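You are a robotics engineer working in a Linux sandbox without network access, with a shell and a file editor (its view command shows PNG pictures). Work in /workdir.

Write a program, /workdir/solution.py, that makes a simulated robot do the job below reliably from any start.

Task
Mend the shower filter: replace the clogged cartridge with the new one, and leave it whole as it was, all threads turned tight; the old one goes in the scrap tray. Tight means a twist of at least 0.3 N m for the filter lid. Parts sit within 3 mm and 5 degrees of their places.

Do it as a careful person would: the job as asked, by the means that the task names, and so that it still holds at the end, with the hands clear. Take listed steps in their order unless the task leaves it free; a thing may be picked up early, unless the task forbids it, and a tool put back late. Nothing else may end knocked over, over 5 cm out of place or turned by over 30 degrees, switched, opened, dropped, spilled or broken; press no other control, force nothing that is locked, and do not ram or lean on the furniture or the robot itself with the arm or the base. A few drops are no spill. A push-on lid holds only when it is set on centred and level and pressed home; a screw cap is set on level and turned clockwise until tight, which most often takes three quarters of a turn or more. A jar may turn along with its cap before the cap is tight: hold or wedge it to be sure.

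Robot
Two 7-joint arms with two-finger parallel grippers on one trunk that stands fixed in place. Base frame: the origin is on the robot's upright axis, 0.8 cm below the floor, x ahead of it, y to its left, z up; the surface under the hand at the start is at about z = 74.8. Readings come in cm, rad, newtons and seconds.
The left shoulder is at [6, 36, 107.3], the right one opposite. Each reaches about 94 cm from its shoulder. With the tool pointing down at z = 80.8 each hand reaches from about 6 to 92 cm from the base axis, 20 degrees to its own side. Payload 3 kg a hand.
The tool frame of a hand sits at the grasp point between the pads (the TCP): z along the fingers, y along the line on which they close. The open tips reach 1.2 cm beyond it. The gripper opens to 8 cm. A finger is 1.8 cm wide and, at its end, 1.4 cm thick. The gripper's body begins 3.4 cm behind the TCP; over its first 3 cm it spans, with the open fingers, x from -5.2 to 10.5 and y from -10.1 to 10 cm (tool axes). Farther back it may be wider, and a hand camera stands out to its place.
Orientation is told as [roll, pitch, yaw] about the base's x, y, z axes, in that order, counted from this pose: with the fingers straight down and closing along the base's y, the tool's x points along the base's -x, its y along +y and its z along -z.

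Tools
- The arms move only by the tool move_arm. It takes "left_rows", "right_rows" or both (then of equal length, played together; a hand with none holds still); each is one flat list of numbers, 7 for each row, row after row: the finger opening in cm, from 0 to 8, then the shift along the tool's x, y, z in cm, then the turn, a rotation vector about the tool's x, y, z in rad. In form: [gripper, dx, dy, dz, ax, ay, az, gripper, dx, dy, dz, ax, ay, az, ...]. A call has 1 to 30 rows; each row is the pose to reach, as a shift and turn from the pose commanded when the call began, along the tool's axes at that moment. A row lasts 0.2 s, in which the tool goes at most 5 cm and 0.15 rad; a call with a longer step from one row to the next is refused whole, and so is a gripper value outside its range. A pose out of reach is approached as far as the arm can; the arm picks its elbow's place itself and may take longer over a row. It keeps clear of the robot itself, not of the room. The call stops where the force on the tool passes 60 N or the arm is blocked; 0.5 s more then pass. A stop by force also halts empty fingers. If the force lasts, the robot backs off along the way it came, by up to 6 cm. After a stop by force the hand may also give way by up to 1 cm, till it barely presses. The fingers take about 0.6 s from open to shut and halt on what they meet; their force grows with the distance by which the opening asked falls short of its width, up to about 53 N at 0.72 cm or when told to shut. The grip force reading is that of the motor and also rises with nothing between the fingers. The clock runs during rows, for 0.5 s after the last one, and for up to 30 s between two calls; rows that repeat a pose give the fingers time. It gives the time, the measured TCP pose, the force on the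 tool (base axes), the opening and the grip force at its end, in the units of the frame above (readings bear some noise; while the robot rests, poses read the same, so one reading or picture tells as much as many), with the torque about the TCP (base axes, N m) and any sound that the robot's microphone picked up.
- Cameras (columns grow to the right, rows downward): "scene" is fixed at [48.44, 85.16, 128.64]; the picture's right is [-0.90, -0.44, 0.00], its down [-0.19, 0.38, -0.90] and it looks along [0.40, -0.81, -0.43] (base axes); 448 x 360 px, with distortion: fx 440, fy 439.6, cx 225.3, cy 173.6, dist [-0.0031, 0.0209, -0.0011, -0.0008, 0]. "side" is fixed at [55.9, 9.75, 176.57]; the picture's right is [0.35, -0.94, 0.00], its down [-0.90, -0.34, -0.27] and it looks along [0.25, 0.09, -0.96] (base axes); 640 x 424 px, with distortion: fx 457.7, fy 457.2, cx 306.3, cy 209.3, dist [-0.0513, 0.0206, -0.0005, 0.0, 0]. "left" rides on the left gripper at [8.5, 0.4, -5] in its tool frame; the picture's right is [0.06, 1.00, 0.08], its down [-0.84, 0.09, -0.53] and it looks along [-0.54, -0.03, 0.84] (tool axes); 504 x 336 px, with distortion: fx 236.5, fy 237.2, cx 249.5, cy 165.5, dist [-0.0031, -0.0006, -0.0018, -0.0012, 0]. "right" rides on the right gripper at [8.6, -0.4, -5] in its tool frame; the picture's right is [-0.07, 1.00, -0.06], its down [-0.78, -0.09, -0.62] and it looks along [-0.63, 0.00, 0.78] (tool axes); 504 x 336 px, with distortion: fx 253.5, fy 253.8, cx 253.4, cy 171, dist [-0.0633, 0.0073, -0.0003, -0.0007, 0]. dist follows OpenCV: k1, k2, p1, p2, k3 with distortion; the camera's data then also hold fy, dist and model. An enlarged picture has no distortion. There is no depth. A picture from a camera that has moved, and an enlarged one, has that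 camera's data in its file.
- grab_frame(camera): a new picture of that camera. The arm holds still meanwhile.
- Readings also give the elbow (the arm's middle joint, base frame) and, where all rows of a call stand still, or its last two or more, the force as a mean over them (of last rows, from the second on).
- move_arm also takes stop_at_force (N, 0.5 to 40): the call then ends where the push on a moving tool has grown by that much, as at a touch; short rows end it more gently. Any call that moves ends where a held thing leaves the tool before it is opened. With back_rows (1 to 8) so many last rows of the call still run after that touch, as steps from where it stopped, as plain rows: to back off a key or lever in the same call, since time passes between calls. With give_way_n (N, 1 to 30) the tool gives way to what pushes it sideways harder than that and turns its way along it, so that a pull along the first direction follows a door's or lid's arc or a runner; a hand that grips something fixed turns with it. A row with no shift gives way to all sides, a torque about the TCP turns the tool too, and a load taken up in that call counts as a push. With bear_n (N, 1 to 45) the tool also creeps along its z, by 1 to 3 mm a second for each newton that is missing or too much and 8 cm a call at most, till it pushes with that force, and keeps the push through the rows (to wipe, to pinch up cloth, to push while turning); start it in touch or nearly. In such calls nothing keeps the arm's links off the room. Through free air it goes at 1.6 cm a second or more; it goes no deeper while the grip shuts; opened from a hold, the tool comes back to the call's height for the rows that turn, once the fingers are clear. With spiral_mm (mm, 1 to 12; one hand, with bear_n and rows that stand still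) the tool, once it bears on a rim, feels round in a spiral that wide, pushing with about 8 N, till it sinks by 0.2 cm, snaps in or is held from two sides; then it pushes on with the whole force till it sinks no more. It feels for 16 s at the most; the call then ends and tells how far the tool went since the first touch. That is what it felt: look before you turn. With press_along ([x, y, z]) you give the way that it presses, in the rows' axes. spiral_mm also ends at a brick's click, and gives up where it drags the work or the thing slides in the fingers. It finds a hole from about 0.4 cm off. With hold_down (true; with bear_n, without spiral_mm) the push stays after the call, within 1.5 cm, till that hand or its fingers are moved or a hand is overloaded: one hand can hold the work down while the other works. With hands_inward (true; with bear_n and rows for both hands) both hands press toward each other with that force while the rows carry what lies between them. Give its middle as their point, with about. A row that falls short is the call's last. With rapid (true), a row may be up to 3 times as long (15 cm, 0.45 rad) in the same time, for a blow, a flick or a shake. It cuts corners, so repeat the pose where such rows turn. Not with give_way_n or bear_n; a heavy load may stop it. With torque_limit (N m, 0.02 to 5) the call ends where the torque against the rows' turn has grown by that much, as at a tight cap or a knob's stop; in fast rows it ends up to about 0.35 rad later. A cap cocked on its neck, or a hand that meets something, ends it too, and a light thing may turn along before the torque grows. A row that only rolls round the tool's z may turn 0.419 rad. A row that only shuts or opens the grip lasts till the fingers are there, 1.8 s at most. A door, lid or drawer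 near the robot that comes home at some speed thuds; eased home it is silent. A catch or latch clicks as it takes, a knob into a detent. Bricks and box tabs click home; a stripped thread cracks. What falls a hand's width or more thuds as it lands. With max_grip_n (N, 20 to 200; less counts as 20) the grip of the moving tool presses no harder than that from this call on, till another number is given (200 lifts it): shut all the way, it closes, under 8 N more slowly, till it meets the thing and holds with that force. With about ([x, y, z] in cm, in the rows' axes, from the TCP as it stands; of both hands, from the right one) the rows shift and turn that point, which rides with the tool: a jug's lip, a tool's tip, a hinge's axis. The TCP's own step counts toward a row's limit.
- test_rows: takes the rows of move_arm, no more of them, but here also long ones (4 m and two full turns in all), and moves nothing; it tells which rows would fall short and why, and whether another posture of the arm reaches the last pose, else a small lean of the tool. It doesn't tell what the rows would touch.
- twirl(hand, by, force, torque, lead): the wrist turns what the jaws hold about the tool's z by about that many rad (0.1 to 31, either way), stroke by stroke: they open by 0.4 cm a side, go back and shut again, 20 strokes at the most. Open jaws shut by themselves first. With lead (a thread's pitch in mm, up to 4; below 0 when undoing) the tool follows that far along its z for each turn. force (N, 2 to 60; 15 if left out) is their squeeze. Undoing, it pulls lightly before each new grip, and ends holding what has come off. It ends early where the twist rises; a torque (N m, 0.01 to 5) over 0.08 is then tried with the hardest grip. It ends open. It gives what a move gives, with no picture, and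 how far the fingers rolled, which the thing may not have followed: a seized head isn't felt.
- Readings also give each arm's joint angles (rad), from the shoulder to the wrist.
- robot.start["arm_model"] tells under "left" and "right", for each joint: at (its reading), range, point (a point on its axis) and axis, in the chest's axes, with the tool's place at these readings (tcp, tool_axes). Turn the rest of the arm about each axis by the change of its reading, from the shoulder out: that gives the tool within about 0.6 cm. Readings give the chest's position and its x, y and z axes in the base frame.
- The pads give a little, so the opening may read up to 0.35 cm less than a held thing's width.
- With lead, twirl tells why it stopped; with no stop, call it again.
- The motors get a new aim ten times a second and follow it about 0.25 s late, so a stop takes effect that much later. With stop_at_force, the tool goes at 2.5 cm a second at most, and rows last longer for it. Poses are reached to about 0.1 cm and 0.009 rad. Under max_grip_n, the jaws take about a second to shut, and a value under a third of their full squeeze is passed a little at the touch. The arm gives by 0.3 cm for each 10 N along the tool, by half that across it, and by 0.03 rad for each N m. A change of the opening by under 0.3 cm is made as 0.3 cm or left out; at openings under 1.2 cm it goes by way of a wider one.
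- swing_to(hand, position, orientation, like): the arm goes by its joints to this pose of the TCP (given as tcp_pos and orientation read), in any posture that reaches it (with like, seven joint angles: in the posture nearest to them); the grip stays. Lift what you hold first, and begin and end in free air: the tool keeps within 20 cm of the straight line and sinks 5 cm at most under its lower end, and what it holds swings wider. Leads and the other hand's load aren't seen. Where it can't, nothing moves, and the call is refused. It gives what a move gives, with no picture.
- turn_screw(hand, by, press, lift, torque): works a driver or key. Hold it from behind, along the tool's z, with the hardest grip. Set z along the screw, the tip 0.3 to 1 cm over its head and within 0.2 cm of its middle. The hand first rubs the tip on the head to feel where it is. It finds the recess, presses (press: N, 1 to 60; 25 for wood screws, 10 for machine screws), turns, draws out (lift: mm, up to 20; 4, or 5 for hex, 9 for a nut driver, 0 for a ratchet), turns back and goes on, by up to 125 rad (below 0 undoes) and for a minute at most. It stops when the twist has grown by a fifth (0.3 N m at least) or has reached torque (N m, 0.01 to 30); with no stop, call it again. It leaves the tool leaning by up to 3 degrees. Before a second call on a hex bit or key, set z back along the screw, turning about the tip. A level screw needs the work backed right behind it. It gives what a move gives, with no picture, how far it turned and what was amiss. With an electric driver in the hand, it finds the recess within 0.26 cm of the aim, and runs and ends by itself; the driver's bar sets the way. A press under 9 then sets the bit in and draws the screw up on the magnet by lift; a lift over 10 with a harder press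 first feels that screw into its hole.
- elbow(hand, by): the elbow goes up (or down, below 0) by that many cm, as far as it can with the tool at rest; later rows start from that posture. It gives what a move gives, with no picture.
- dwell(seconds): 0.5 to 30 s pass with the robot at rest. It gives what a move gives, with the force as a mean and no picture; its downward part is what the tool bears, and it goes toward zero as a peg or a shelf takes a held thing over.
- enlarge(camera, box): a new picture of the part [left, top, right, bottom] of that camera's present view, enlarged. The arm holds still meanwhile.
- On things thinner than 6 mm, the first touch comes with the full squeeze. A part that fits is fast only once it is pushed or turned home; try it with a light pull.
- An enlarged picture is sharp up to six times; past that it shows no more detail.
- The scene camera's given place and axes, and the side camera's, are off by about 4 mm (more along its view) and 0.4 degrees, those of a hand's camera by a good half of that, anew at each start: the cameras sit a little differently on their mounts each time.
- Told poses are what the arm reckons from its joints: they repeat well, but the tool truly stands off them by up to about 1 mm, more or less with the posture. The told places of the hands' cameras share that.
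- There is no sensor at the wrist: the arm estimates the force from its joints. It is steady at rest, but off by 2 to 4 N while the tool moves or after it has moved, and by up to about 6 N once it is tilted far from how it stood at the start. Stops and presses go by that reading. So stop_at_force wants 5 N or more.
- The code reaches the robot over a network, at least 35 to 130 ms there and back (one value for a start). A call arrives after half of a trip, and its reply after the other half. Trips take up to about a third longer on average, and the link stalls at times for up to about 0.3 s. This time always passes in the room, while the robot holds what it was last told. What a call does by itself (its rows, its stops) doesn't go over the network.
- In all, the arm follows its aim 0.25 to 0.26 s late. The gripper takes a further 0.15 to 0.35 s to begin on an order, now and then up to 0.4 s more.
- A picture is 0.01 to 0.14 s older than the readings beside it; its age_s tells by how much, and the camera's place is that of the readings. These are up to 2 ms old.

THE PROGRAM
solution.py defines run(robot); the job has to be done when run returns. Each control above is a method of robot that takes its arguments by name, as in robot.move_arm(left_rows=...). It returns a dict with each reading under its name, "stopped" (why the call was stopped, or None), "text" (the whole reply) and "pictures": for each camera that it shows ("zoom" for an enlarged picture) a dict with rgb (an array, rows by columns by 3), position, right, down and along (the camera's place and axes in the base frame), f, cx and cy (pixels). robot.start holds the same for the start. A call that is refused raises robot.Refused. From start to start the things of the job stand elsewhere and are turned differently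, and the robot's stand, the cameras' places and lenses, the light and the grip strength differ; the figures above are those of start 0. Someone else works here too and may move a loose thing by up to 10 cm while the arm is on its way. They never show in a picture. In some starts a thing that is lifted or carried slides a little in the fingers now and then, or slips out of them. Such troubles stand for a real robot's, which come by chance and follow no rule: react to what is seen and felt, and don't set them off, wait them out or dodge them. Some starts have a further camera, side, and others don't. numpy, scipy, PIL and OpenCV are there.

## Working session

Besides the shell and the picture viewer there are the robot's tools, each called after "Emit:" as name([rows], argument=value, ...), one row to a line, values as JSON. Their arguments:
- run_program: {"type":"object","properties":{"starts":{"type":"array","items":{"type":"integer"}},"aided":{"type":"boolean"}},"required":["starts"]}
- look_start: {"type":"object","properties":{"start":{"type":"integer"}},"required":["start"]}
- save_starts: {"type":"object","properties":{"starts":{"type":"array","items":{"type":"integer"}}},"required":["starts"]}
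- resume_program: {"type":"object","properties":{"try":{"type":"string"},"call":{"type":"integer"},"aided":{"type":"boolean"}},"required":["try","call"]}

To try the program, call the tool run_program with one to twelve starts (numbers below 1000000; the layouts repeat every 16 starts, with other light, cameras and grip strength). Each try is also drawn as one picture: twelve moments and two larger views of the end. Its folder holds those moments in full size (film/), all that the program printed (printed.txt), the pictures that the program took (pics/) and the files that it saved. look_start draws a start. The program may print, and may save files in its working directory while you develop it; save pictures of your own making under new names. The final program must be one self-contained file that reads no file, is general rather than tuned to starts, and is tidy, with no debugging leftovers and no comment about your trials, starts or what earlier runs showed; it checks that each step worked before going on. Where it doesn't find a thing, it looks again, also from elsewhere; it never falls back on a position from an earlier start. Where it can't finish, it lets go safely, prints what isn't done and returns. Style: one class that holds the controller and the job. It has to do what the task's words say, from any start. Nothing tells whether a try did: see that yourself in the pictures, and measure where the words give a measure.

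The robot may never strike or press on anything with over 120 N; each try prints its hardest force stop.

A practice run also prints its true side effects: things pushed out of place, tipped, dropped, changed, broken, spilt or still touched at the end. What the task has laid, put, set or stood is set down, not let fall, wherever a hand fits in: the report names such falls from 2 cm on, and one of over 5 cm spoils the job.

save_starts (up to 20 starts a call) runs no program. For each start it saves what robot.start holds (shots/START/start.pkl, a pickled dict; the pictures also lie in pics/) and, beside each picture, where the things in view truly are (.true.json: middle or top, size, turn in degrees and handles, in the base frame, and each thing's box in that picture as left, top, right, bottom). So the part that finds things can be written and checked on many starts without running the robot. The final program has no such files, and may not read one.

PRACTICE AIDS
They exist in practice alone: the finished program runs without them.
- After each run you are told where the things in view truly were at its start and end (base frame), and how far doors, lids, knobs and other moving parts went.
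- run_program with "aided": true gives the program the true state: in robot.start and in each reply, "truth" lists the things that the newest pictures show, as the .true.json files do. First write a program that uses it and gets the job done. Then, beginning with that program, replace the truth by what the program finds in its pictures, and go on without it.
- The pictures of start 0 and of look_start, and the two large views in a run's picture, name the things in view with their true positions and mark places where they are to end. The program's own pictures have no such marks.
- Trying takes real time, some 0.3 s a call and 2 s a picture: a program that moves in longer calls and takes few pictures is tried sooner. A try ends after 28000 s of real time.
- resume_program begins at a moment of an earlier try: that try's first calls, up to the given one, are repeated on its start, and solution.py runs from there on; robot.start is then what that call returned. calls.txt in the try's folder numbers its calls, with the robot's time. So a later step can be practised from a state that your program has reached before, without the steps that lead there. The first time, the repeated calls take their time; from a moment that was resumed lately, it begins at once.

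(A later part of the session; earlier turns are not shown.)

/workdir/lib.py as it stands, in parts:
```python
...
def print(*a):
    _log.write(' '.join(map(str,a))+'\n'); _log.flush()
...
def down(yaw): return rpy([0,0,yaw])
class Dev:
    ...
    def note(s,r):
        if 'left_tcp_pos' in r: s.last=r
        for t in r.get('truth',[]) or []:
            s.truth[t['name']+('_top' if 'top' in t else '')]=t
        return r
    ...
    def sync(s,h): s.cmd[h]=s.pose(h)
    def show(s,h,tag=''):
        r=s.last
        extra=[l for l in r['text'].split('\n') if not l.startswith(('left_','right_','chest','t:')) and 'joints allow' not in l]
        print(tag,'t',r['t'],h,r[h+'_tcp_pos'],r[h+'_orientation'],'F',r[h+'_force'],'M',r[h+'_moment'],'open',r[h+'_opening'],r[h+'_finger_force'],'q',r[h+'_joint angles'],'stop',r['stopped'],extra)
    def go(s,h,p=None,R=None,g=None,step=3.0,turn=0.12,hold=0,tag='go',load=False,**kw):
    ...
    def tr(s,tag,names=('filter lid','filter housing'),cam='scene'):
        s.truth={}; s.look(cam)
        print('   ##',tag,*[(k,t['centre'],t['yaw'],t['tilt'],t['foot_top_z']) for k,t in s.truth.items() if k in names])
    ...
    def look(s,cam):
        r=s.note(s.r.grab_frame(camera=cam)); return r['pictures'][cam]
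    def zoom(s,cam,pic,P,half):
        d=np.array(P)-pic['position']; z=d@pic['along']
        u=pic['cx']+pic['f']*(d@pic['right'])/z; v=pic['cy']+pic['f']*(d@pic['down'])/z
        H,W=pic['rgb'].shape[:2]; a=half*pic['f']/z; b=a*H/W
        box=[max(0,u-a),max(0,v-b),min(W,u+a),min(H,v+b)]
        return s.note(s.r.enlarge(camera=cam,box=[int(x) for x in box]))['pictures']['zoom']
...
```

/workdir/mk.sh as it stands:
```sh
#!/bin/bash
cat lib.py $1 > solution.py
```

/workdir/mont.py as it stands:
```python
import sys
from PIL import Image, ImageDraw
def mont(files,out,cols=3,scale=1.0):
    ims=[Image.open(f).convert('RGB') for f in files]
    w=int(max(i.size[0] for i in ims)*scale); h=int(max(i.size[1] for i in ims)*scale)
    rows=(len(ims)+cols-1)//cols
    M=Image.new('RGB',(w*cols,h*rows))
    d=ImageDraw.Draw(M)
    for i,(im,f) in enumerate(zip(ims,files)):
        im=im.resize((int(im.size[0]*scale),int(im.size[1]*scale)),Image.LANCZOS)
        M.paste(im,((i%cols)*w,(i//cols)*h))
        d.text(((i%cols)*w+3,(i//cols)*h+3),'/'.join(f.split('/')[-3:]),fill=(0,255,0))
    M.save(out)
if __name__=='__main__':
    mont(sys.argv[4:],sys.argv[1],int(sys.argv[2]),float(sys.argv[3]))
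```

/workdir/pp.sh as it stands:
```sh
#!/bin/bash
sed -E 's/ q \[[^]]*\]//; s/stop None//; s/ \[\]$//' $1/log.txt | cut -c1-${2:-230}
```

```bash
cd /workdir; sed -E 's/ M \[[^]]*\]//; s/stop None//; s/ \[\]$//' runs/015_start12/log.txt | cut -c1-260; P=runs/015_start12/pics; ls $P/*.png; python3 mont.py v/a.png 2 1.2 $P/*zoom*.png
```

```text
go t 1.6 left [62.02, 27.98, 101.9] [0.002, 0.002, 0.0] F [-1.0, 1.2, -0.3] open 8.02 0.1 q [0.049, 0.108, 0.096, 2.072, -0.014, 0.965, 0.152] 
go t 4.7 left [65.02, 13.99, 98.16] [-1.398, -0.007, 0.002] F [-0.2, 0.3, -0.5] open 8.02 0.0 q [-0.216, 0.489, 0.304, 1.957, 1.405, 1.297, -0.84] 
go t 8.1 left [64.96, 13.97, 98.09] [0.049, 1.394, 1.62] F [-0.9, -0.6, 0.2] open 8.02 0.0 q [-0.183, 0.487, 0.267, 1.955, 1.41, 1.311, 0.747] 
go t 9.9 right [62.02, -27.99, 102.05] [0.004, 0.0, -0.003] F [-0.8, -0.8, -0.5] open 8.02 0.1 q [0.164, 0.106, -0.024, 2.072, 0.007, 0.963, 0.14] 
go t 12.9 right [64.96, -14.02, 98.04] [1.391, -0.002, 0.0] F [-0.8, -1.8, 0.2] open 8.02 0.1 q [-0.113, 0.48, 0.187, 1.953, 1.435, 1.337, -0.838] 
go t 16.3 right [64.95, -14.07, 97.85] [-0.028, 1.4, -1.597] F [0.4, -1.5, -0.7] open 8.02 0.2 q [-0.098, 0.483, 0.168, 1.951, 1.443, 1.351, 0.733] 
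go t 18.1 left [65.06, 6.05, 84.86] [-2.583, 1.567, -1.012] F [-0.6, -0.2, -0.2] open 8.02 0.1 q [-0.115, 0.897, 0.332, 1.761, 1.531, 1.304, 0.503] 
TOUCH90 t 22.5 left [64.98, 5.99, 80.24] [-2.875, 1.571, -1.306] F [-0.4, 0.0, -0.2] open 8.02 0.0 q [-0.101, 1.009, 0.318, 1.689, 1.515, 1.302, 0.464] 
TOUCH90 t 23.6 left [64.97, 5.98, 80.07] [-2.724, 1.571, -1.153] F [-1.1, 0.0, 0.3] open 8.02 0.2 q [-0.101, 1.012, 0.318, 1.686, 1.515, 1.3, 0.464] stop stopped in row 3 (left hand): the force on the tool changed by as much as was asked; the commanded pose no
[37.11, 36.61, 117.41]
go t 24.6 left [65.01, 5.96, 84.05] [3.039, 1.571, -1.675] F [-1.2, -0.1, 0.3] open 8.02 0.1 q [-0.119, 0.915, 0.337, 1.754, 1.525, 1.295, 0.496] 
go t 25.6 left [65.0, 6.07, 84.86] [-0.024, 1.398, 1.548] F [-0.2, -0.8, -1.0] open 8.02 0.0 q [-0.066, 0.806, 0.307, 1.808, 1.492, 1.157, 0.559] 
TOUCH80 t 30.0 left [65.0, 6.02, 80.31] [-0.027, 1.4, 1.543] F [-0.6, -1.1, -1.0] open 8.02 0.1 q [-0.056, 0.918, 0.297, 1.744, 1.485, 1.154, 0.511] 
TOUCH80 t 32.0 left [64.96, 6.04, 79.21] [-0.023, 1.398, 1.55] F [-1.5, -0.5, 0.5] open 8.02 0.0 q [-0.052, 0.944, 0.295, 1.726, 1.484, 1.15, 0.503] stop stopped in row 7 (left hand): the force on the tool changed by as much as was asked; the commanded pose no
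[36.29, 35.2, 119.5]
go t 33.0 left [64.95, 6.0, 83.12] [-0.018, 1.398, 1.555] F [0.2, 0.0, -0.4] open 8.02 0.2 q [-0.066, 0.85, 0.311, 1.785, 1.487, 1.15, 0.541] 
go t 34.0 left [65.08, 6.06, 84.88] [0.009, 1.22, 1.583] F [0.1, 0.2, -1.1] open 8.02 0.1 q [-0.002, 0.735, 0.278, 1.834, 1.429, 1.014, 0.653] 
TOUCH70 t 38.4 left [65.03, 5.96, 80.34] [0.005, 1.221, 1.578] F [-0.4, -0.4, -0.1] open 8.02 0.1 q [0.005, 0.843, 0.272, 1.778, 1.435, 1.004, 0.595] 
TOUCH70 t 41.1 left [64.98, 5.99, 78.18] [0.007, 1.22, 1.579] F [-0.8, 0.0, 0.3] open 8.02 0.1 q [0.009, 0.892, 0.271, 1.751, 1.436, 0.997, 0.572] stop stopped in row 11 (left hand): the force on the tool changed by as much as was asked; the commanded pose now
[35.61, 33.6, 120.91]
go t 42.1 left [64.98, 5.95, 82.16] [0.005, 1.22, 1.574] F [0.0, 1.2, -1.5] open 8.02 0.2 q [-0.002, 0.799, 0.281, 1.805, 1.426, 1.004, 0.618] 
go t 44.0 right [65.08, -5.96, 84.82] [1.627, 1.569, 0.052] F [1.9, -2.1, -1.3] open 8.02 0.1 q [-0.045, 0.878, 0.251, 1.765, 1.583, 1.344, 0.499] 
TOUCH90 t 48.4 right [64.98, -6.01, 80.31] [1.682, 1.569, 0.108] F [0.2, -0.6, 0.7] open 8.02 0.0 q [-0.038, 0.988, 0.243, 1.695, 1.569, 1.346, 0.459] 
TOUCH90 t 49.6 right [64.95, -6.03, 80.04] [1.218, 1.571, -0.356] F [1.5, -1.6, -1.0] open 8.02 0.0 q [-0.037, 0.995, 0.243, 1.691, 1.569, 1.344, 0.457] stop stopped in row 3 (right hand): the force on the tool changed by as much as was asked; the commanded po
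[36.88, -35.23, 117.79]
go t 50.8 right [65.02, -5.99, 84.04] [1.417, 1.57, -0.159] F [-0.3, -1.1, -2.1] open 8.02 0.0 q [-0.052, 0.897, 0.258, 1.756, 1.576, 1.339, 0.49] 
go t 51.7 right [64.97, -5.95, 84.77] [0.023, 1.4, -1.546] F [1.0, -0.9, -1.2] open 8.02 0.1 q [0.005, 0.798, 0.227, 1.805, 1.534, 1.203, 0.557] 
TOUCH80 t 55.9 right [64.97, -6.03, 80.36] [0.028, 1.402, -1.541] F [1.3, -0.5, 0.2] open 8.02 0.0 q [0.007, 0.904, 0.222, 1.742, 1.529, 1.201, 0.511] 
TOUCH80 t 57.9 right [64.97, -6.03, 79.18] [0.023, 1.398, -1.546] F [2.1, -1.9, -0.4] open 8.02 0.0 q [0.01, 0.932, 0.22, 1.723, 1.527, 1.197, 0.503] stop stopped in row 7 (right hand): the force on the tool changed by as much as was asked; the commanded pose 
[36.2, -33.89, 119.69]
go t 58.9 right [64.94, -6.05, 83.17] [0.023, 1.4, -1.547] F [1.3, -0.8, 0.0] open 8.02 0.1 q [-0.002, 0.836, 0.232, 1.784, 1.527, 1.197, 0.539] 
go t 59.9 right [65.08, -6.0, 84.79] [0.0, 1.216, -1.569] F [1.3, -1.8, -1.1] open 8.02 0.1 q [0.068, 0.726, 0.197, 1.831, 1.463, 1.051, 0.648] 
TOUCH70 t 64.2 right [65.01, -5.94, 80.31] [0.002, 1.216, -1.567] F [1.2, 0.5, -1.9] open 8.02 0.1 q [0.07, 0.831, 0.199, 1.777, 1.473, 1.04, 0.592] 
TOUCH70 t 67.1 right [65.01, -5.95, 78.14] [0.0, 1.215, -1.569] F [0.8, -1.7, -0.2] open 8.02 0.1 q [0.07, 0.883, 0.197, 1.745, 1.475, 1.035, 0.569] stop stopped in row 12 (right hand): the force on the tool changed by as much as was asked; the commanded pose 
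[35.39, -32.29, 121.1]
go t 68.1 right [65.02, -6.02, 82.1] [-0.002, 1.217, -1.571] F [-0.7, -1.5, -2.8] open 8.02 0.0 q [0.061, 0.789, 0.206, 1.801, 1.466, 1.04, 0.613] 
go t 69.3 left [64.98, 5.98, 80.97] [-0.052, 1.485, 1.517] F [-1.4, -1.4, 1.2] open 8.02 0.0 q [-0.103, 0.951, 0.335, 1.728, 1.485, 1.211, 0.492] 
go t 70.5 right [64.97, -5.92, 83.85] [0.044, 1.487, -1.524] F [-0.9, -1.9, -2.3] open 8.02 0.0 q [-0.047, 0.866, 0.271, 1.77, 1.538, 1.257, 0.517] 
go t 72.4 left [65.01, 4.05, 80.68] [-0.037, 1.483, 1.532] F [-0.5, 1.2, -0.2] open 8.02 0.1 q [-0.077, 0.969, 0.349, 1.705, 1.503, 1.185, 0.494] 
go t 73.8 right [65.03, -4.0, 83.77] [0.028, 1.487, -1.541] F [1.9, -1.3, 0.0] open 8.02 0.0 q [-0.026, 0.88, 0.286, 1.751, 1.555, 1.23, 0.52] 
go t 75.4 left [64.94, 1.91, 80.85] [-0.033, 1.484, 1.536] F [-1.1, 0.1, -0.3] open 8.02 0.1 q [-0.052, 0.977, 0.367, 1.689, 1.522, 1.155, 0.497] 
go t 77.0 right [65.01, -1.99, 83.81] [0.036, 1.487, -1.532] F [1.7, -1.5, 0.3] open 8.02 0.1 q [-0.002, 0.892, 0.302, 1.731, 1.573, 1.203, 0.524] 
go t 78.0 left [65.07, 1.09, 80.73] [-0.038, 1.483, 1.531] F [0.4, -0.2, 0.1] open 8.02 0.0 q [-0.04, 0.99, 0.372, 1.674, 1.527, 1.145, 0.499] 
go t 79.1 right [65.02, -1.09, 83.8] [0.028, 1.487, -1.542] F [-0.7, -0.7, 0.7] open 8.02 0.0 q [0.009, 0.897, 0.309, 1.723, 1.581, 1.189, 0.525] 
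go t 80.3 left [65.02, 0.29, 80.84] [-0.037, 1.484, 1.534] F [-1.2, -0.4, -0.1] open 8.02 0.1 q [-0.03, 0.991, 0.377, 1.667, 1.534, 1.133, 0.501] 
go t 81.3 right [64.97, -0.3, 83.79] [0.026, 1.487, -1.543] F [3.0, -2.0, -1.6] open 8.02 0.1 q [0.019, 0.904, 0.314, 1.714, 1.588, 1.178, 0.525] 
swing10 t 83.1 right [64.94, -0.3, 83.8] [-0.047, 1.48, -1.445] F [2.3, -0.7, 0.6] open 8.02 0.0 q [0.04, 0.962, 0.278, 1.588, 1.408, 1.295, 0.634] 
swing20 t 84.5 right [65.1, -0.25, 83.76] [-0.042, 1.487, -1.264] F [-0.1, -1.8, -1.4] open 8.02 0.0 q [0.061, 1.056, 0.251, 1.41, 1.25, 1.445, 0.724] 
swing30 t 85.9 right [64.95, -0.35, 83.85] [0.047, 1.48, -0.995] F [0.6, 0.5, 0.8] open 8.02 0.1 q [0.087, 1.161, 0.234, 1.203, 1.114, 1.607, 0.798] 
swing0 t 88.7 right [65.04, -0.32, 83.83] [-0.028, 1.487, -1.602] F [-0.3, -0.6, -0.9] open 8.02 0.1 q [0.023, 0.901, 0.309, 1.716, 1.597, 1.178, 0.529] 
swing-10 t 90.1 right [64.95, -0.32, 83.72] [0.017, 1.48, -1.726] F [1.2, 0.3, -1.2] open 8.02 0.1 q [0.007, 0.853, 0.353, 1.815, 1.794, 1.073, 0.41] 
swing-20 t 91.6 right [65.03, -0.32, 83.85] [0.03, 1.48, -1.892] F [2.5, -1.0, -1.2] open 8.02 0.1 q [-0.007, 0.819, 0.396, 1.888, 2.03, 0.993, 0.269] 
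swing-30 t 93.0 right [64.96, -0.26, 83.83] [-0.018, 1.484, -2.115] F [1.2, -1.7, 0.2] open 8.02 0.1 q [-0.012, 0.798, 0.433, 1.944, 2.286, 0.958, 0.117] 
runs/015_start12/pics/000_left.png
runs/015_start12/pics/000_right.png
runs/015_start12/pics/000_scene.png
runs/015_start12/pics/000_side.png
runs/015_start12/pics/043_scene.png
runs/015_start12/pics/044_zoom.png
runs/015_start12/pics/045_side.png
runs/015_start12/pics/046_zoom.png
runs/015_start12/pics/047_left.png
runs/015_start12/pics/048_right.png
runs/015_start12/pics/058_scene.png
runs/015_start12/pics/059_zoom.png
runs/015_start12/pics/060_side.png
runs/015_start12/pics/061_zoom.png
```

View /workdir/v/a.png

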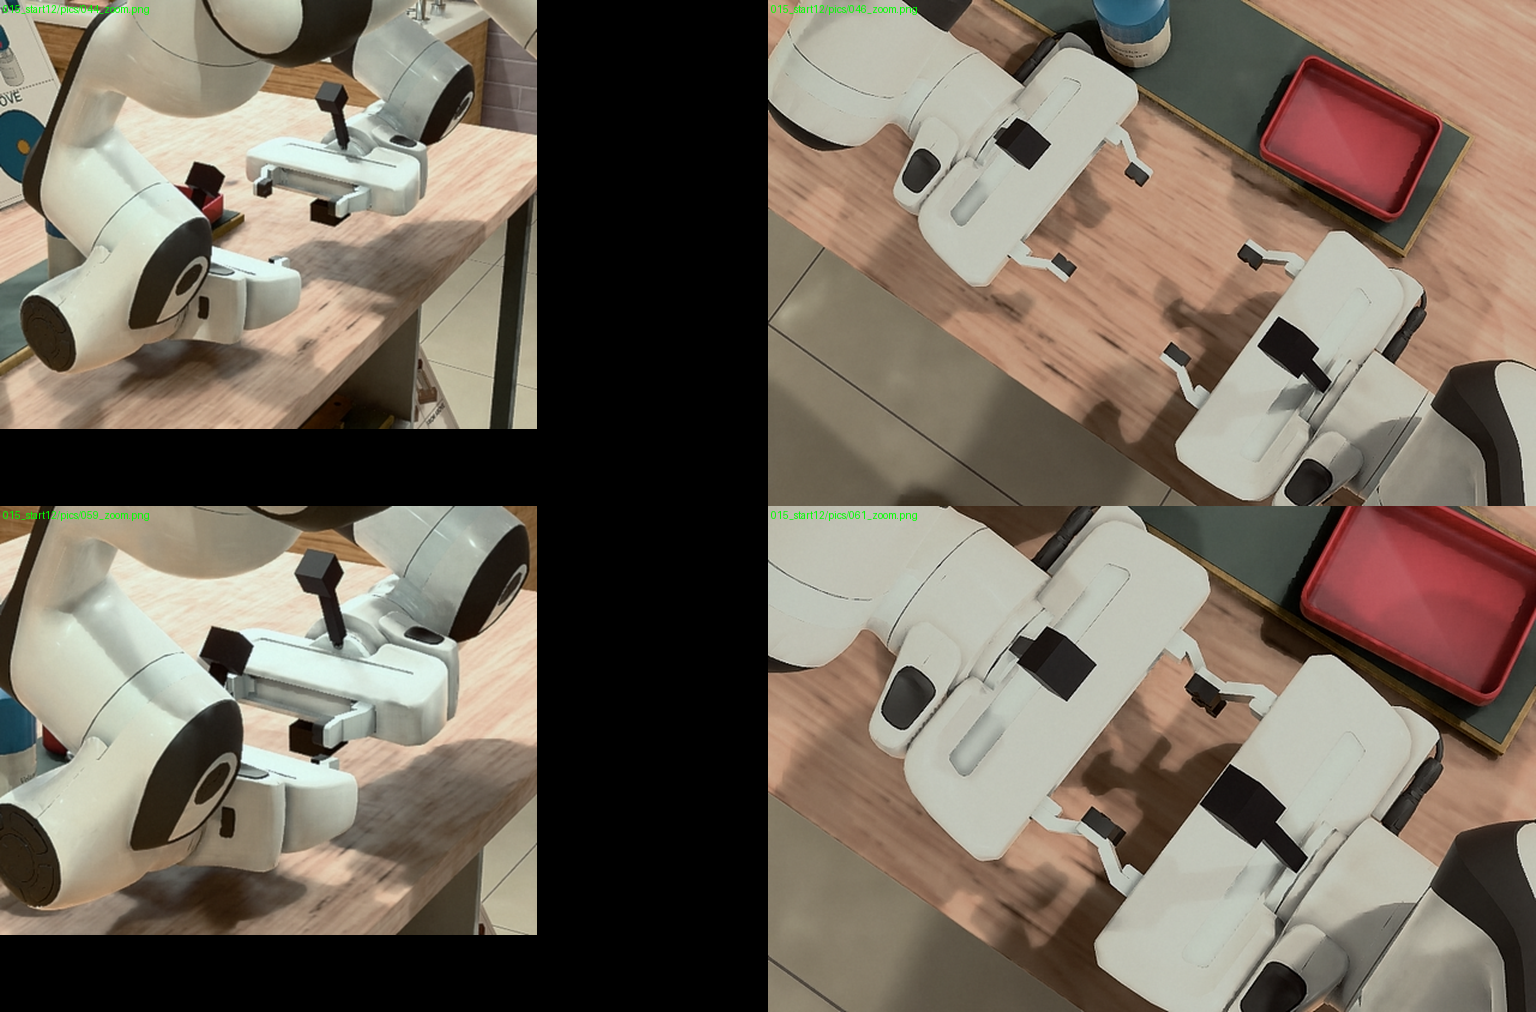

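```bash
cd /workdir; python3 - <<'EOF'
import json,glob
for s in range(16):
    T={}
    for f in glob.glob(f'shots/{s}/pics/*.true.json'):
        for t in json.load(open(f))['things']:
            if 'centre' in t: T[t['name']]=t
    print(s,*[(k[:9],T[k]['size'],T[k]['foot_top_z']) for k in('filter lid','filter housing','new cartridge') if k in T],[(T[k]['size'][2],T[k]['foot_top_z'][0]) for k in T if 'board' in k and 'shower' in k])
EOF
cat > e14.py <<'EOF'
def att(yaw,a=0): return down(yaw)@Rot.from_rotvec([0,-a,0]).as_matrix()
def path(d,h,p,A,B,n=3,**kw):
    p0=d.cmd[h][0].copy()
    for k in range(1,n+1):
        f=k/n; d.go(h,p0+(np.array(p)-p0)*f,att(A[0]+(B[0]-A[0])*f,A[1]+(B[1]-A[1])*f),**kw)
def swing(d,h,c,z,y0,y1,a,per,**kw):
    p0,R0=d.cmd[h]; n=int(np.ceil(abs(y1-y0)/per)); rows=[]
    for i in range(1,n+1):
        Q=Rot.from_euler('z',(y1-y0)*i/n).as_matrix(); C=np.array([*c,z])
        rows+=[d.grip[h],*map(float,R0.T@(C+Q@(p0-C)-p0)),*map(float,Rot.from_matrix(R0.T@Q@R0).as_rotvec())]
    r=d.note(d.r.move_arm(**{h+'_rows':rows},**kw)); d.cmd[h]=(C+Q@(p0-C),Q@R0)
    if r['stopped']: d.sync(h)
    d.show(h,'swing'); d.show('left','     holder'); return r
def run(robot):
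    d=Dev(robot); T=74.8; H=np.pi/2
    c=np.array([79.7,14.2]); top=88.7; W=np.array([65.0,0.0])
    h='left'; R=att(-0.3,0.1)
    d.go('right',[52,-38,105],down(0))
    d.go(h,[*c,top+6],R); d.go(h,[*c,top-2.7],step=1.5,stop_at_force=8); d.go(h,g=0,hold=2,max_grip_n=200)
    d.go(h,[*c,top-2.0]); d.go(h,[*W,top-2.0],step=2); d.go(h,[*W,top-5],step=0.25,stop_at_force=6); d.go(h,g=8,hold=1); d.go(h,[*W,T+20])
    d.tr('down')
    path(d,h,[W[0],16,T+18],(-0.3,0.1),(H,-1.45))
    d.go(h,[W[0],12,T+5.3]); p=d.look(h); d.zoom(h,p,[*W,T+6.5],12)
    d.go(h,[W[0],0.5,T+5.3],step=1,stop_at_force=8); d.go(h,g=0,hold=2); d.tr('held'); d.look(h)
    h='right'; a=0.92; z=T+9.7; y0=H-0.45
    path(d,h,[W[0],-12,T+20],(0,0),(y0,a))
    R=att(y0,a); d.go(h,np.array([*W,z])-R[:,2]*8); p=d.look(h)
    d.go(h,np.array([*W,z]),step=1,stop_at_force=8); d.go(h,g=0,hold=2,max_grip_n=200); d.tr('gripped'); d.look(h)
    for cam in('scene','side'):
        p=d.look(cam); d.zoom(cam,p,[65,0,T+9],18)
    for k in range(6):
        swing(d,h,W,z,0,0.15,a,0.05); d.tr('open')
    for k in range(6):
        swing(d,h,W,z,0,-0.1,a,0.05); d.tr('close')
    r=swing(d,h,W,z,0,-0.45,a,0.02,torque_limit=0.6); d.tr('limit')
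    d.go(h,hold=2,load=True)
    for k in range(8):
        swing(d,h,W,z,0,-0.04,a,0.01); d.tr('more')
EOF
./mk.sh e14.py
```

```text
0 ('filter li', [6.1, 6.1, 5.8], [83.2, 89.0]) ('filter ho', [5.8, 5.8, 8.1], [76.0, 84.1]) ('new cartr', [4.5, 4.5, 9.6], [76.0, 85.6]) []
1 ('filter li', [5.9, 5.9, 5.7], [82.3, 88.0]) ('filter ho', [5.7, 5.7, 7.9], [75.4, 83.3]) ('new cartr', [4.4, 4.4, 9.3], [75.4, 84.7]) [(1.2, 74.2)]
2 ('filter li', [5.7, 5.7, 5.5], [82.6, 88.1]) ('filter ho', [5.5, 5.5, 7.6], [76.1, 83.7]) ('new cartr', [4.2, 4.2, 9.0], [76.1, 85.1]) []
3 ('filter li', [5.4, 5.4, 5.2], [81.7, 86.8]) ('filter ho', [5.2, 5.2, 7.2], [75.5, 82.7]) ('new cartr', [4.0, 4.0, 8.5], [75.5, 84.0]) []
4 ('filter li', [6.1, 6.1, 5.8], [82.5, 88.4]) ('filter ho', [5.8, 5.8, 8.1], [75.6, 83.7]) ('new cartr', [4.5, 4.5, 9.6], [75.6, 85.1]) [(1.1, 74.4)]
5 ('filter li', [6.2, 6.2, 6.0], [81.8, 87.8]) ('filter ho', [6.0, 6.0, 8.3], [74.5, 82.8]) ('new cartr', [4.6, 4.6, 9.8], [74.5, 84.3]) []
6 ('filter li', [6.1, 6.1, 5.9], [83.0, 88.9]) ('new cartr', [4.5, 4.5, 9.6], [76.0, 85.7]) []
7 ('filter li', [5.8, 5.8, 5.6], [81.4, 87.0]) ('filter ho', [5.6, 5.6, 7.7], [74.8, 82.5]) ('new cartr', [4.3, 4.3, 9.1], [74.8, 83.9]) []
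8 ('filter li', [5.5, 5.5, 5.3], [80.8, 86.0]) ('new cartr', [4.0, 4.0, 8.6], [74.5, 83.2]) []
9 ('filter li', [6.0, 6.0, 5.7], [81.2, 86.9]) ('new cartr', [4.4, 4.4, 9.4], [74.4, 83.8]) []
10 ('filter li', [6.1, 6.1, 5.9], [82.7, 88.5]) ('new cartr', [4.5, 4.5, 9.6], [75.7, 85.3]) []
11 ('filter li', [6.2, 6.2, 5.9], [82.3, 88.2]) ('new cartr', [4.5, 4.5, 9.7], [75.2, 84.9]) []
12 ('filter li', [6.0, 6.0, 5.8], [82.9, 88.7]) ('filter ho', [5.8, 5.8, 8.0], [76.1, 84.1]) ('new cartr', [4.4, 4.4, 9.5], [76.1, 85.6]) []
13 ('filter li', [6.3, 6.3, 6.0], [82.8, 88.8]) ('filter ho', [6.0, 6.0, 8.4], [75.7, 84.1]) ('new cartr', [4.6, 4.6, 9.9], [75.7, 85.6]) []
14 ('filter li', [5.8, 5.8, 5.5], [81.5, 87.0]) ('filter ho', [5.5, 5.5, 7.7], [74.9, 82.7]) ('new cartr', [4.3, 4.3, 9.1], [74.9, 84.0]) []
15 ('filter li', [5.7, 5.7, 5.4], [82.4, 87.9]) ('filter ho', [5.4, 5.4, 7.6], [75.8, 83.3]) ('new cartr', [4.2, 4.2, 8.9], [75.8, 84.7]) []
```

Emit:
run_program(starts=[12], aided=true)

```text
start 12: the program ran to its end; ended at 81 s after 76 calls; force stops 0; side effects: filter housing was pushed out of place; filter housing is still touched; filter lid is still touched; picture: runs/016_start12/film.png
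truly, at the start (base frame, cm): new cartridge middle [77.1, 31.0, 80.8], turned 141.0 degrees; filter lid middle [79.7, 14.2, 85.8], turned -74.0 degrees; scrap tray top [83.2, -5.8, 76.4], turned 100.0 degrees; filter housing middle [79.7, 14.2, 80.1], turned -74.0 degrees
truly, at the end (base frame, cm): new cartridge middle [77.1, 31.0, 80.8], turned 141.0 degrees; filter lid middle [64.7, 0.0, 84.6], turned -83.0 degrees; scrap tray top [83.2, -5.8, 76.4], turned 100.0 degrees; filter housing middle [64.7, 0.0, 78.9], turned -83.0 degrees; scrap tray middle [83.2, -5.8, 77.5], turned 100.0 degrees; shower filter kit board middle [82.0, 11.6, 75.5], turned -85.0 degrees; dowel cap middle [64.0, 6.6, 50.0], turned -85.0 degrees; dowel cap middle [63.4, 13.4, 50.0], turned -85.0 degrees; pail handle middle [66.7, -13.3, 50.4], turned -85.0 degrees; sauna pail kit board middle [74.4, 10.9, 49.2], turned -85.0 degrees
```

```bash
cd /workdir; ./pp.sh runs/016_start12 210 | sed -E "s/'filter //g; s/^ +holder t [0-9.]+ left \[[^]]*\] \[[^]]*\]/      holder/" | tail -n +9; P=runs/016_start12/pics; python3 mont.py v/a.png 3 1.0 $(ls $P/*_zoom.png $P/0[1-9]*_left.png $P/0[1-9]*_right.png)
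```

```text
go t 20.2 left [65.01, -0.07, 94.77] [0.0, -0.098, -0.302] F [-0.5, -1.2, -1.4] M [0.01, -0.05, -0.15] open 8.02 0.0 
   ## down (lid', [65.0, 0.0, 84.6], -74.0, 0, [81.7, 87.5]) (housing', [65.0, 0.0, 78.9], -74.0, 0, [74.8, 82.9])
go t 22.3 left [64.98, 5.3, 94.13] [0.002, 0.417, 0.33] F [-0.9, 0.5, -2.8] M [0.01, -0.12, 0.02] open 8.02 0.0 
go t 24.3 left [65.06, 10.57, 93.49] [-0.009, 0.932, 0.937] F [-1.8, -0.5, -2.0] M [-0.21, -0.05, 0.15] open 8.02 0.0 
go t 26.3 left [65.0, 16.08, 92.79] [-0.009, 1.448, 1.564] F [-1.3, -0.2, -0.4] M [0.29, -0.21, 0.07] open 8.02 0.2 
go t 27.9 left [64.92, 11.99, 80.11] [0.021, 1.452, 1.59] F [-0.5, 0.4, -0.3] M [-0.07, -0.01, 0.01] open 8.02 0.0 
go t 33.2 left [65.02, 0.45, 80.0] [0.04, 1.45, 1.609] F [-0.5, -0.3, -0.2] M [0.1, 0.04, 0.03] open 8.02 0.0 
go t 35.3 left [65.02, 0.47, 80.02] [0.033, 1.452, 1.604] F [-0.3, -0.4, -0.2] M [0.08, 0.11, 0.04] open 5.66 39.5 
   ## held (lid', [65.0, 0.0, 84.6], -74.0, 0, [81.7, 87.5]) (housing', [65.0, 0.0, 78.9], -74.0, 0, [74.8, 82.9])
go t 37.1 right [56.34, -29.39, 101.6] [-0.005, -0.302, 0.374] F [-1.2, -2.3, -1.3] M [0.21, 0.06, 0.07] open 8.02 0.1 
go t 38.7 right [60.65, -20.56, 98.17] [0.004, -0.618, 0.745] F [0.6, -0.7, -0.6] M [0.14, 0.14, 0.05] open 8.02 0.1 
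go t 40.1 right [65.04, -12.09, 94.84] [-0.009, -0.918, 1.131] F [0.4, -0.9, -1.2] M [0.3, 0.21, 0.06] open 8.02 0.1 
go t 41.3 right [62.24, -5.72, 89.41] [-0.007, -0.918, 1.126] F [1.4, -1.8, -0.7] M [0.29, 0.21, 0.18] open 8.02 0.1 
go t 45.2 right [64.9, 0.09, 84.45] [-0.005, -0.918, 1.126] F [1.2, -2.4, -0.3] M [0.42, 0.19, 0.14] open 8.02 0.0 
go t 47.3 right [65.04, -0.03, 84.47] [-0.007, -0.918, 1.124] F [3.9, -1.4, 0.4] M [0.13, 0.12, -0.15] open 5.97 39.7 
   ## gripped (lid', [64.9, 0.0, 84.6], -74.0, 0, [81.7, 87.5]) (housing', [65.0, 0.0, 78.9], -74.0, 0, [74.8, 82.9])
swing t 49.1 right [65.07, -0.02, 84.48] [-0.007, -0.918, 1.262] F [5.4, -1.2, -0.5] M [0.29, 0.27, -0.25] open 5.97 40.4 
      holder F [-4.8, 0.5, 1.4] M [0.37, 0.2, 0.44] open 5.66 39.4 
   ## open (lid', [65.0, 0.0, 84.6], -66.0, 0, [81.7, 87.5]) (housing', [65.0, 0.0, 78.9], -73.0, 0, [74.8, 82.9])
swing t 50.4 right [65.04, -0.01, 84.49] [-0.007, -0.918, 1.417] F [3.1, -2.6, 2.4] M [0.25, 0.16, -0.11] open 5.97 39.7 
      holder F [-4.6, 0.5, 0.3] M [0.26, 0.22, 0.38] open 5.66 39.9 
   ## open (lid', [65.0, 0.0, 84.6], -57.0, 0, [81.7, 87.5]) (housing', [65.0, 0.0, 78.9], -73.0, 0, [74.8, 82.9])
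swing t 51.6 right [65.02, -0.02, 84.5] [-0.005, -0.918, 1.571] F [3.6, -1.9, 0.4] M [0.47, 0.06, -0.12] open 5.97 39.9 
      holder F [-3.9, 0.2, 0.5] M [0.15, 0.13, 0.23] open 5.66 39.4 
   ## open (lid', [65.0, 0.0, 84.6], -48.0, 0, [81.7, 87.5]) (housing', [65.0, 0.0, 78.9], -73.0, 0, [74.8, 82.9])
swing t 52.9 right [65.04, -0.01, 84.52] [-0.003, -0.918, 1.724] F [2.7, -2.1, 3.7] M [0.26, 0.12, 0.0] open 5.97 40.3 
      holder F [-3.0, -0.3, 0.0] M [0.04, 0.08, 0.1] open 5.66 39.6 
   ## open (lid', [65.0, 0.0, 84.6], -39.0, 0, [81.7, 87.5]) (housing', [65.0, 0.0, 78.9], -73.0, 0, [74.8, 82.9])
swing t 54.3 right [64.99, 0.02, 84.54] [-0.009, -0.918, 1.88] F [4.1, -0.5, 3.4] M [0.22, 0.24, -0.12] open 5.97 39.7 
      holder F [-3.7, -0.4, 0.4] M [0.23, 0.0, 0.03] open 5.66 39.5 
   ## open (lid', [64.9, 0.0, 84.6], -30.0, 0, [81.7, 87.5]) (housing', [65.0, 0.0, 78.9], -74.0, 0, [74.8, 82.9])
swing t 55.6 right [65.0, 0.02, 84.55] [-0.005, -0.918, 2.021] F [2.2, -3.6, 2.3] M [0.34, 0.12, -0.09] open 5.97 39.8 
      holder F [-3.5, -0.5, 0.6] M [0.18, 0.09, 0.07] open 5.66 39.7 
   ## open (lid', [65.0, 0.0, 84.6], -22.0, 0, [81.7, 87.5]) (housing', [65.0, 0.0, 78.9], -73.0, 0, [74.8, 82.9])
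swing t 56.7 right [64.99, 0.02, 84.55] [-0.007, -0.918, 1.93] F [2.6, -1.8, 2.1] M [0.21, 0.05, -0.16] open 5.97 39.8 
      holder F [-3.0, 0.0, 0.4] M [0.14, -0.02, -0.12] open 5.66 40.4 
   ## close (lid', [65.0, 0.0, 84.6], -28.0, 0, [81.7, 87.5]) (housing', [65.0, 0.0, 78.9], -74.0, 0, [74.8, 82.9])
swing t 57.7 right [64.99, 0.02, 84.54] [-0.011, -0.918, 1.833] F [4.2, -1.7, 1.8] M [0.31, 0.01, -0.05] open 5.97 39.9 
      holder F [-3.8, 0.3, 0.3] M [0.13, 0.0, -0.06] open 5.66 39.8 
   ## close (lid', [64.9, 0.0, 84.6], -33.0, 0, [81.7, 87.5]) (housing', [65.0, 0.0, 78.9], -74.0, 0, [74.8, 82.9])
swing t 59.0 right [65.01, 0.04, 84.53] [-0.007, -0.918, 1.723] F [5.1, -3.6, 1.7] M [0.27, 0.19, 0.1] open 5.97 39.6 
      holder F [-4.3, 0.8, 1.0] M [0.06, 0.09, -0.05] open 5.66 39.2 
   ## close (lid', [65.0, 0.0, 84.6], -39.0, 0, [81.7, 87.5]) (housing', [65.0, 0.0, 78.9], -74.0, 0, [74.8, 82.9])
swing t 60.1 right [65.01, 0.04, 84.52] [-0.009, -0.918, 1.63] F [3.3, -3.0, 1.0] M [0.37, 0.13, -0.03] open 5.97 40.1 
      holder F [-4.0, 0.8, 0.2] M [0.13, 0.12, -0.01] open 5.66 40.1 
   ## close (lid', [65.0, 0.0, 84.6], -45.0, 0, [81.7, 87.5]) (housing', [65.0, 0.0, 78.9], -74.0, 0, [74.8, 82.9])
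swing t 61.2 right [65.03, 0.02, 84.51] [-0.005, -0.92, 1.529] F [5.8, -3.5, 1.7] M [0.21, 0.06, 0.28] open 5.97 40.1 
      holder F [-3.2, 0.4, 0.1] M [0.04, 0.03, -0.11] open 5.66 40.2 
   ## close (lid', [65.0, 0.0, 84.6], -50.0, 0, [81.7, 87.5]) (housing', [65.0, 0.0, 78.9], -74.0, 0, [74.8, 82.9])
swing t 62.2 right [65.01, 0.02, 84.5] [-0.005, -0.92, 1.431] F [6.7, -4.5, 2.8] M [0.26, 0.28, 0.46] open 5.97 40.5 
      holder F [-3.0, 0.0, -0.1] M [0.05, 0.11, -0.23] open 5.66 39.5 
   ## close (lid', [64.9, 0.0, 84.6], -56.0, 0, [81.7, 87.5]) (housing', [65.0, 0.0, 78.9], -74.0, 0, [74.8, 82.9])
swing t 66.9 right [64.96, 0.04, 84.46] [-0.005, -0.918, 1.087] F [2.5, -0.2, -0.1] M [0.16, 0.28, -0.02] open 5.97 39.7 stop stopped in row 21 (right hand): the torque grew by the amount asked; the commanded p
      holder F [-1.7, -0.5, 1.8] M [0.2, 0.12, -0.18] open 5.66 40.2 stop stopped in row 21 (right hand): the torque grew by the amount asked; the commanded
   ## limit (lid', [64.9, 0.0, 84.6], -75.0, 0, [81.7, 87.5]) (housing', [64.9, 0.0, 78.9], -75.0, 0, [74.8, 82.9])
go t 68.2 right [64.99, 0.03, 84.46] [-0.005, -0.92, 1.086] F [1.4, 0.0, -1.4] M [0.04, 0.19, -0.17] open 5.97 39.3 
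swing t 69.6 right [64.95, 0.04, 84.46] [-0.005, -0.918, 1.065] F [2.0, -2.5, 1.1] M [0.12, 0.27, 0.3] open 5.97 39.6 
      holder F [-1.8, -0.6, 0.4] M [0.2, 0.13, -0.04] open 5.66 39.7 
   ## more (lid', [64.8, 0.0, 84.6], -76.0, 0, [81.7, 87.5]) (housing', [64.8, 0.0, 78.9], -76.0, 0, [74.8, 82.9])
swing t 71.9 right [64.93, 0.04, 84.46] [-0.004, -0.918, 1.04] F [-1.0, -2.7, -0.3] M [0.4, 0.1, 0.76] open 5.97 39.5 
      holder F [-0.7, -0.1, -0.3] M [-0.02, 0.18, -0.82] open 5.66 39.6 
   ## more (lid', [64.8, 0.0, 84.6], -77.0, 0, [81.7, 87.5]) (housing', [64.8, 0.0, 78.9], -77.0, 0, [74.8, 82.9])
swing t 73.4 right [64.95, 0.08, 84.46] [-0.002, -0.914, 1.0] F [0.0, -3.5, 3.7] M [0.36, 0.48, 1.33] open 5.93 38.7 
      holder F [-0.9, 0.2, -0.2] M [0.13, 0.14, -1.12] open 5.66 39.1 
   ## more (lid', [64.8, 0.0, 84.6], -78.0, 0, [81.7, 87.5]) (housing', [64.8, 0.0, 78.9], -77.0, 0, [74.8, 82.9])
swing t 74.9 right [64.96, 0.02, 84.47] [0.002, -0.919, 0.969] F [-0.6, -1.8, 2.7] M [0.23, 0.41, 1.51] open 5.93 38.3 
      holder F [0.0, -0.7, 0.1] M [0.03, -0.01, -1.38] open 5.66 40.3 
   ## more (lid', [64.8, -0.1, 84.6], -79.0, 0, [81.7, 87.5]) (housing', [64.8, 0.0, 78.9], -79.0, 0, [74.8, 82.9])
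swing t 76.4 right [64.94, 0.01, 84.46] [0.002, -0.915, 0.928] F [1.6, -3.8, -0.3] M [0.4, 0.31, 1.4] open 5.93 38.0 
      holder F [-0.8, 2.2, -0.1] M [-0.15, -0.05, -1.3] open 5.7 40.1 
   ## more (lid', [64.8, 0.0, 84.6], -81.0, 0, [81.7, 87.5]) (housing', [64.8, 0.0, 78.9], -81.0, 0, [74.8, 82.9])
swing t 78.0 right [64.88, 0.01, 84.46] [0.0, -0.916, 0.904] F [2.3, -3.2, 1.0] M [0.25, 0.27, 1.96] open 5.93 39.0 
      holder F [-0.4, 2.2, -0.4] M [-0.29, -0.23, -1.84] open 5.7 40.1 
   ## more (lid', [64.7, -0.1, 84.6], -83.0, 0, [81.7, 87.5]) (housing', [64.7, 0.0, 78.9], -82.0, 0, [74.8, 82.9])
swing t 79.5 right [64.84, -0.01, 84.45] [-0.002, -0.915, 0.869] F [-0.3, -3.1, 2.6] M [0.25, 0.56, 2.14] open 5.97 39.2 
      holder F [-0.4, 2.4, 0.7] M [-0.31, -0.07, -2.02] open 5.7 39.8 
   ## more (lid', [64.7, 0.0, 84.6], -83.0, 0, [81.7, 87.5]) (housing', [64.7, 0.0, 78.9], -83.0, 0, [74.8, 82.9])
swing t 81.1 right [64.83, -0.02, 84.44] [0.0, -0.911, 0.833] F [3.2, -5.2, 1.7] M [0.39, 0.7, 2.31] open 5.97 40.3 
      holder F [-0.3, 2.3, 0.0] M [-0.14, -0.24, -1.96] open 5.7 40.1 
   ## more (lid', [64.7, 0.0, 84.6], -83.0, 0, [81.7, 87.5]) (housing', [64.7, 0.0, 78.9], -83.0, 0, [74.8, 82.9])
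```

View /workdir/v/a.png

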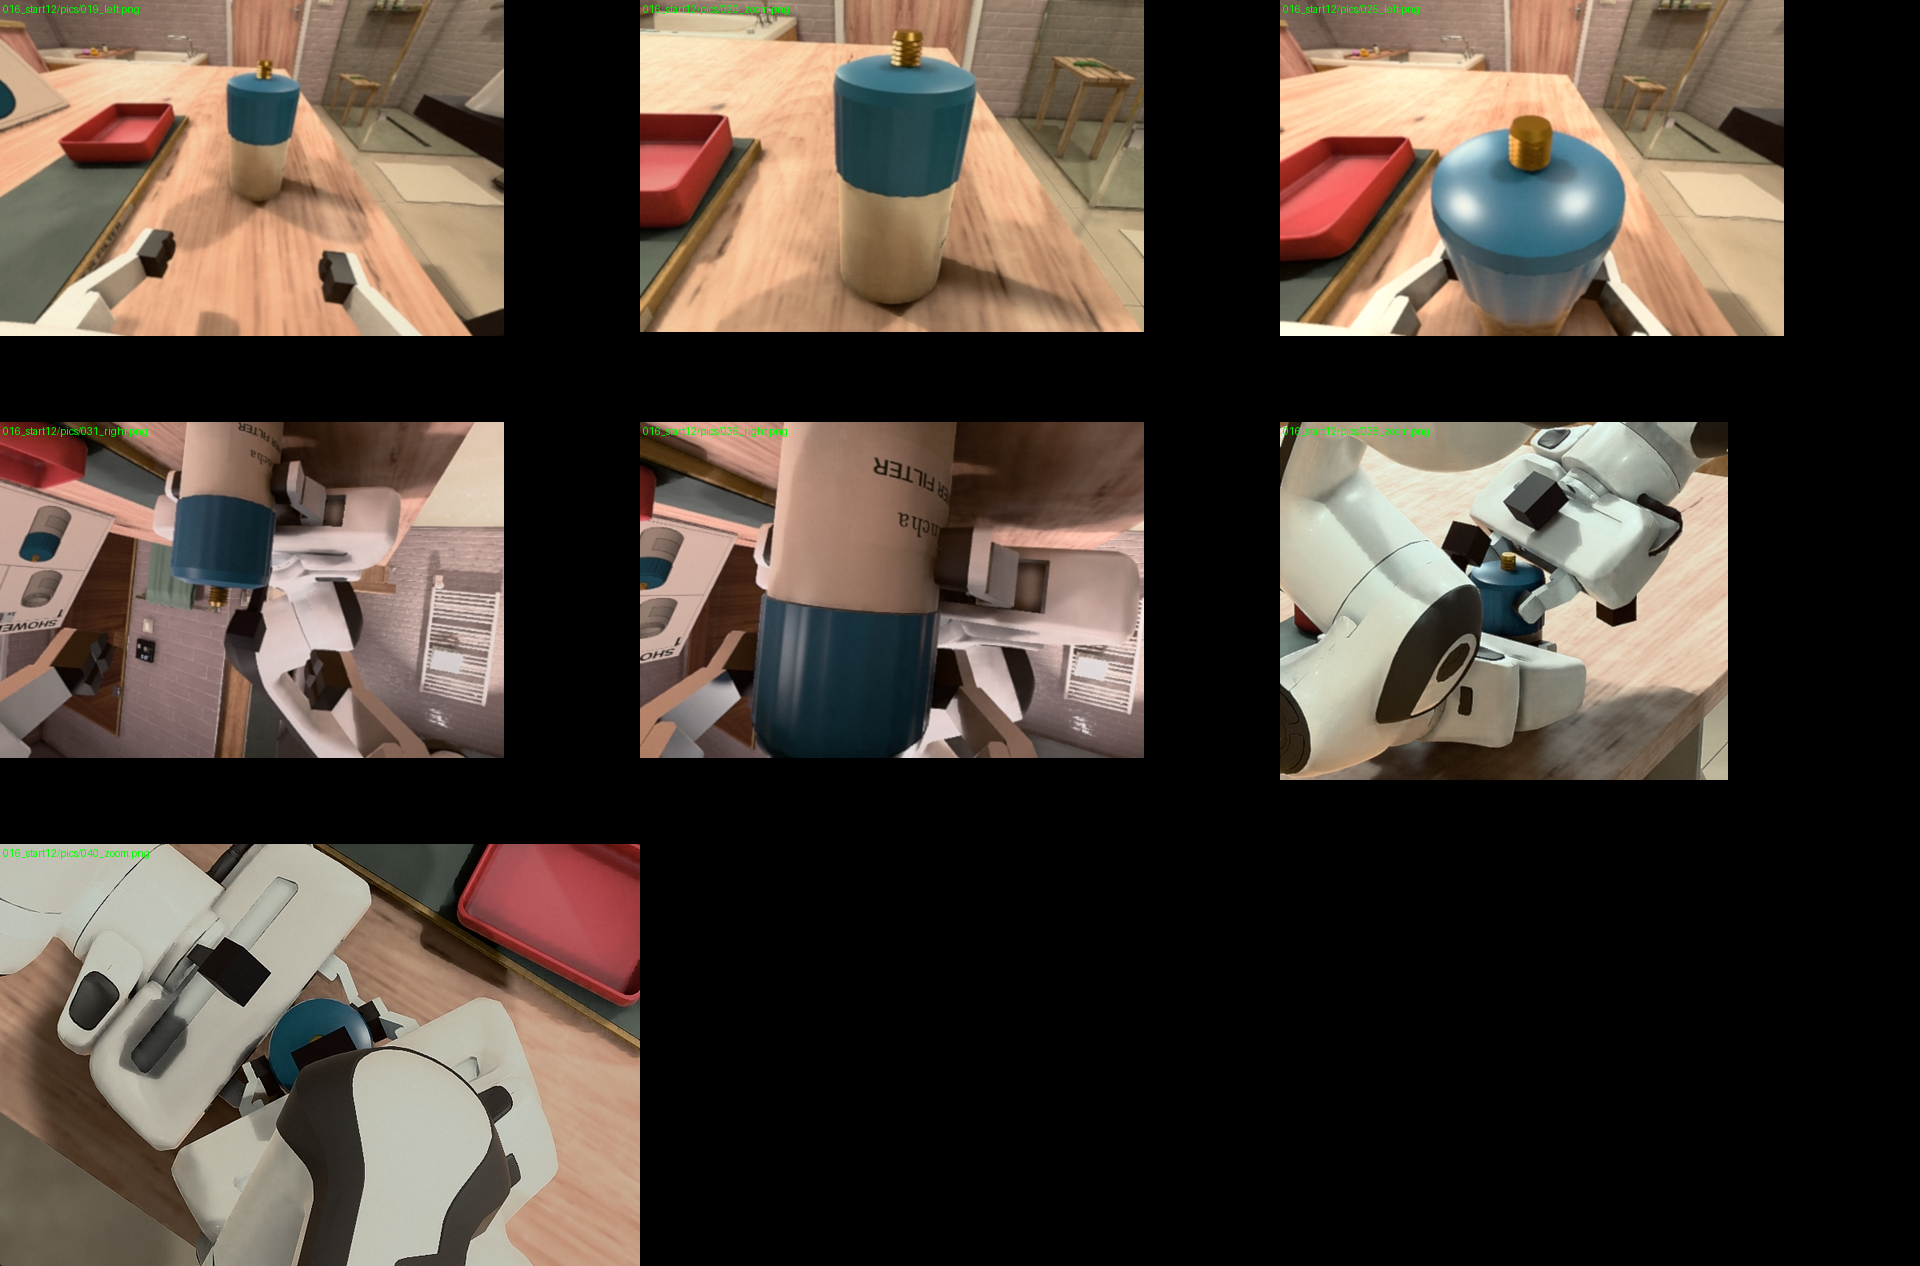

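```bash
cd /workdir; ls runs/009_start12/pics/*zoom.png runs/010_start12/pics/*zoom.png | tail -8; python3 mont.py v/a.png 4 0.8 $(ls runs/010_start12/pics/*zoom.png | tail -2) $(ls runs/009_start12/pics/*zoom.png | tail -3) $(ls runs/013_start2/pics/*left.png | tail -2) $(ls runs/013_start7/pics/*left.png | tail -1) $(ls runs/013_start10/pics/*left.png | tail -1) $(ls runs/013_start6/pics/*left.png | tail -1) $(ls runs/013_start7/pics/*left.png | sed -n 4,5p)
```

```text
runs/009_start12/pics/269_zoom.png
runs/009_start12/pics/287_zoom.png
runs/009_start12/pics/290_zoom.png
runs/010_start12/pics/309_zoom.png
runs/010_start12/pics/325_zoom.png
```

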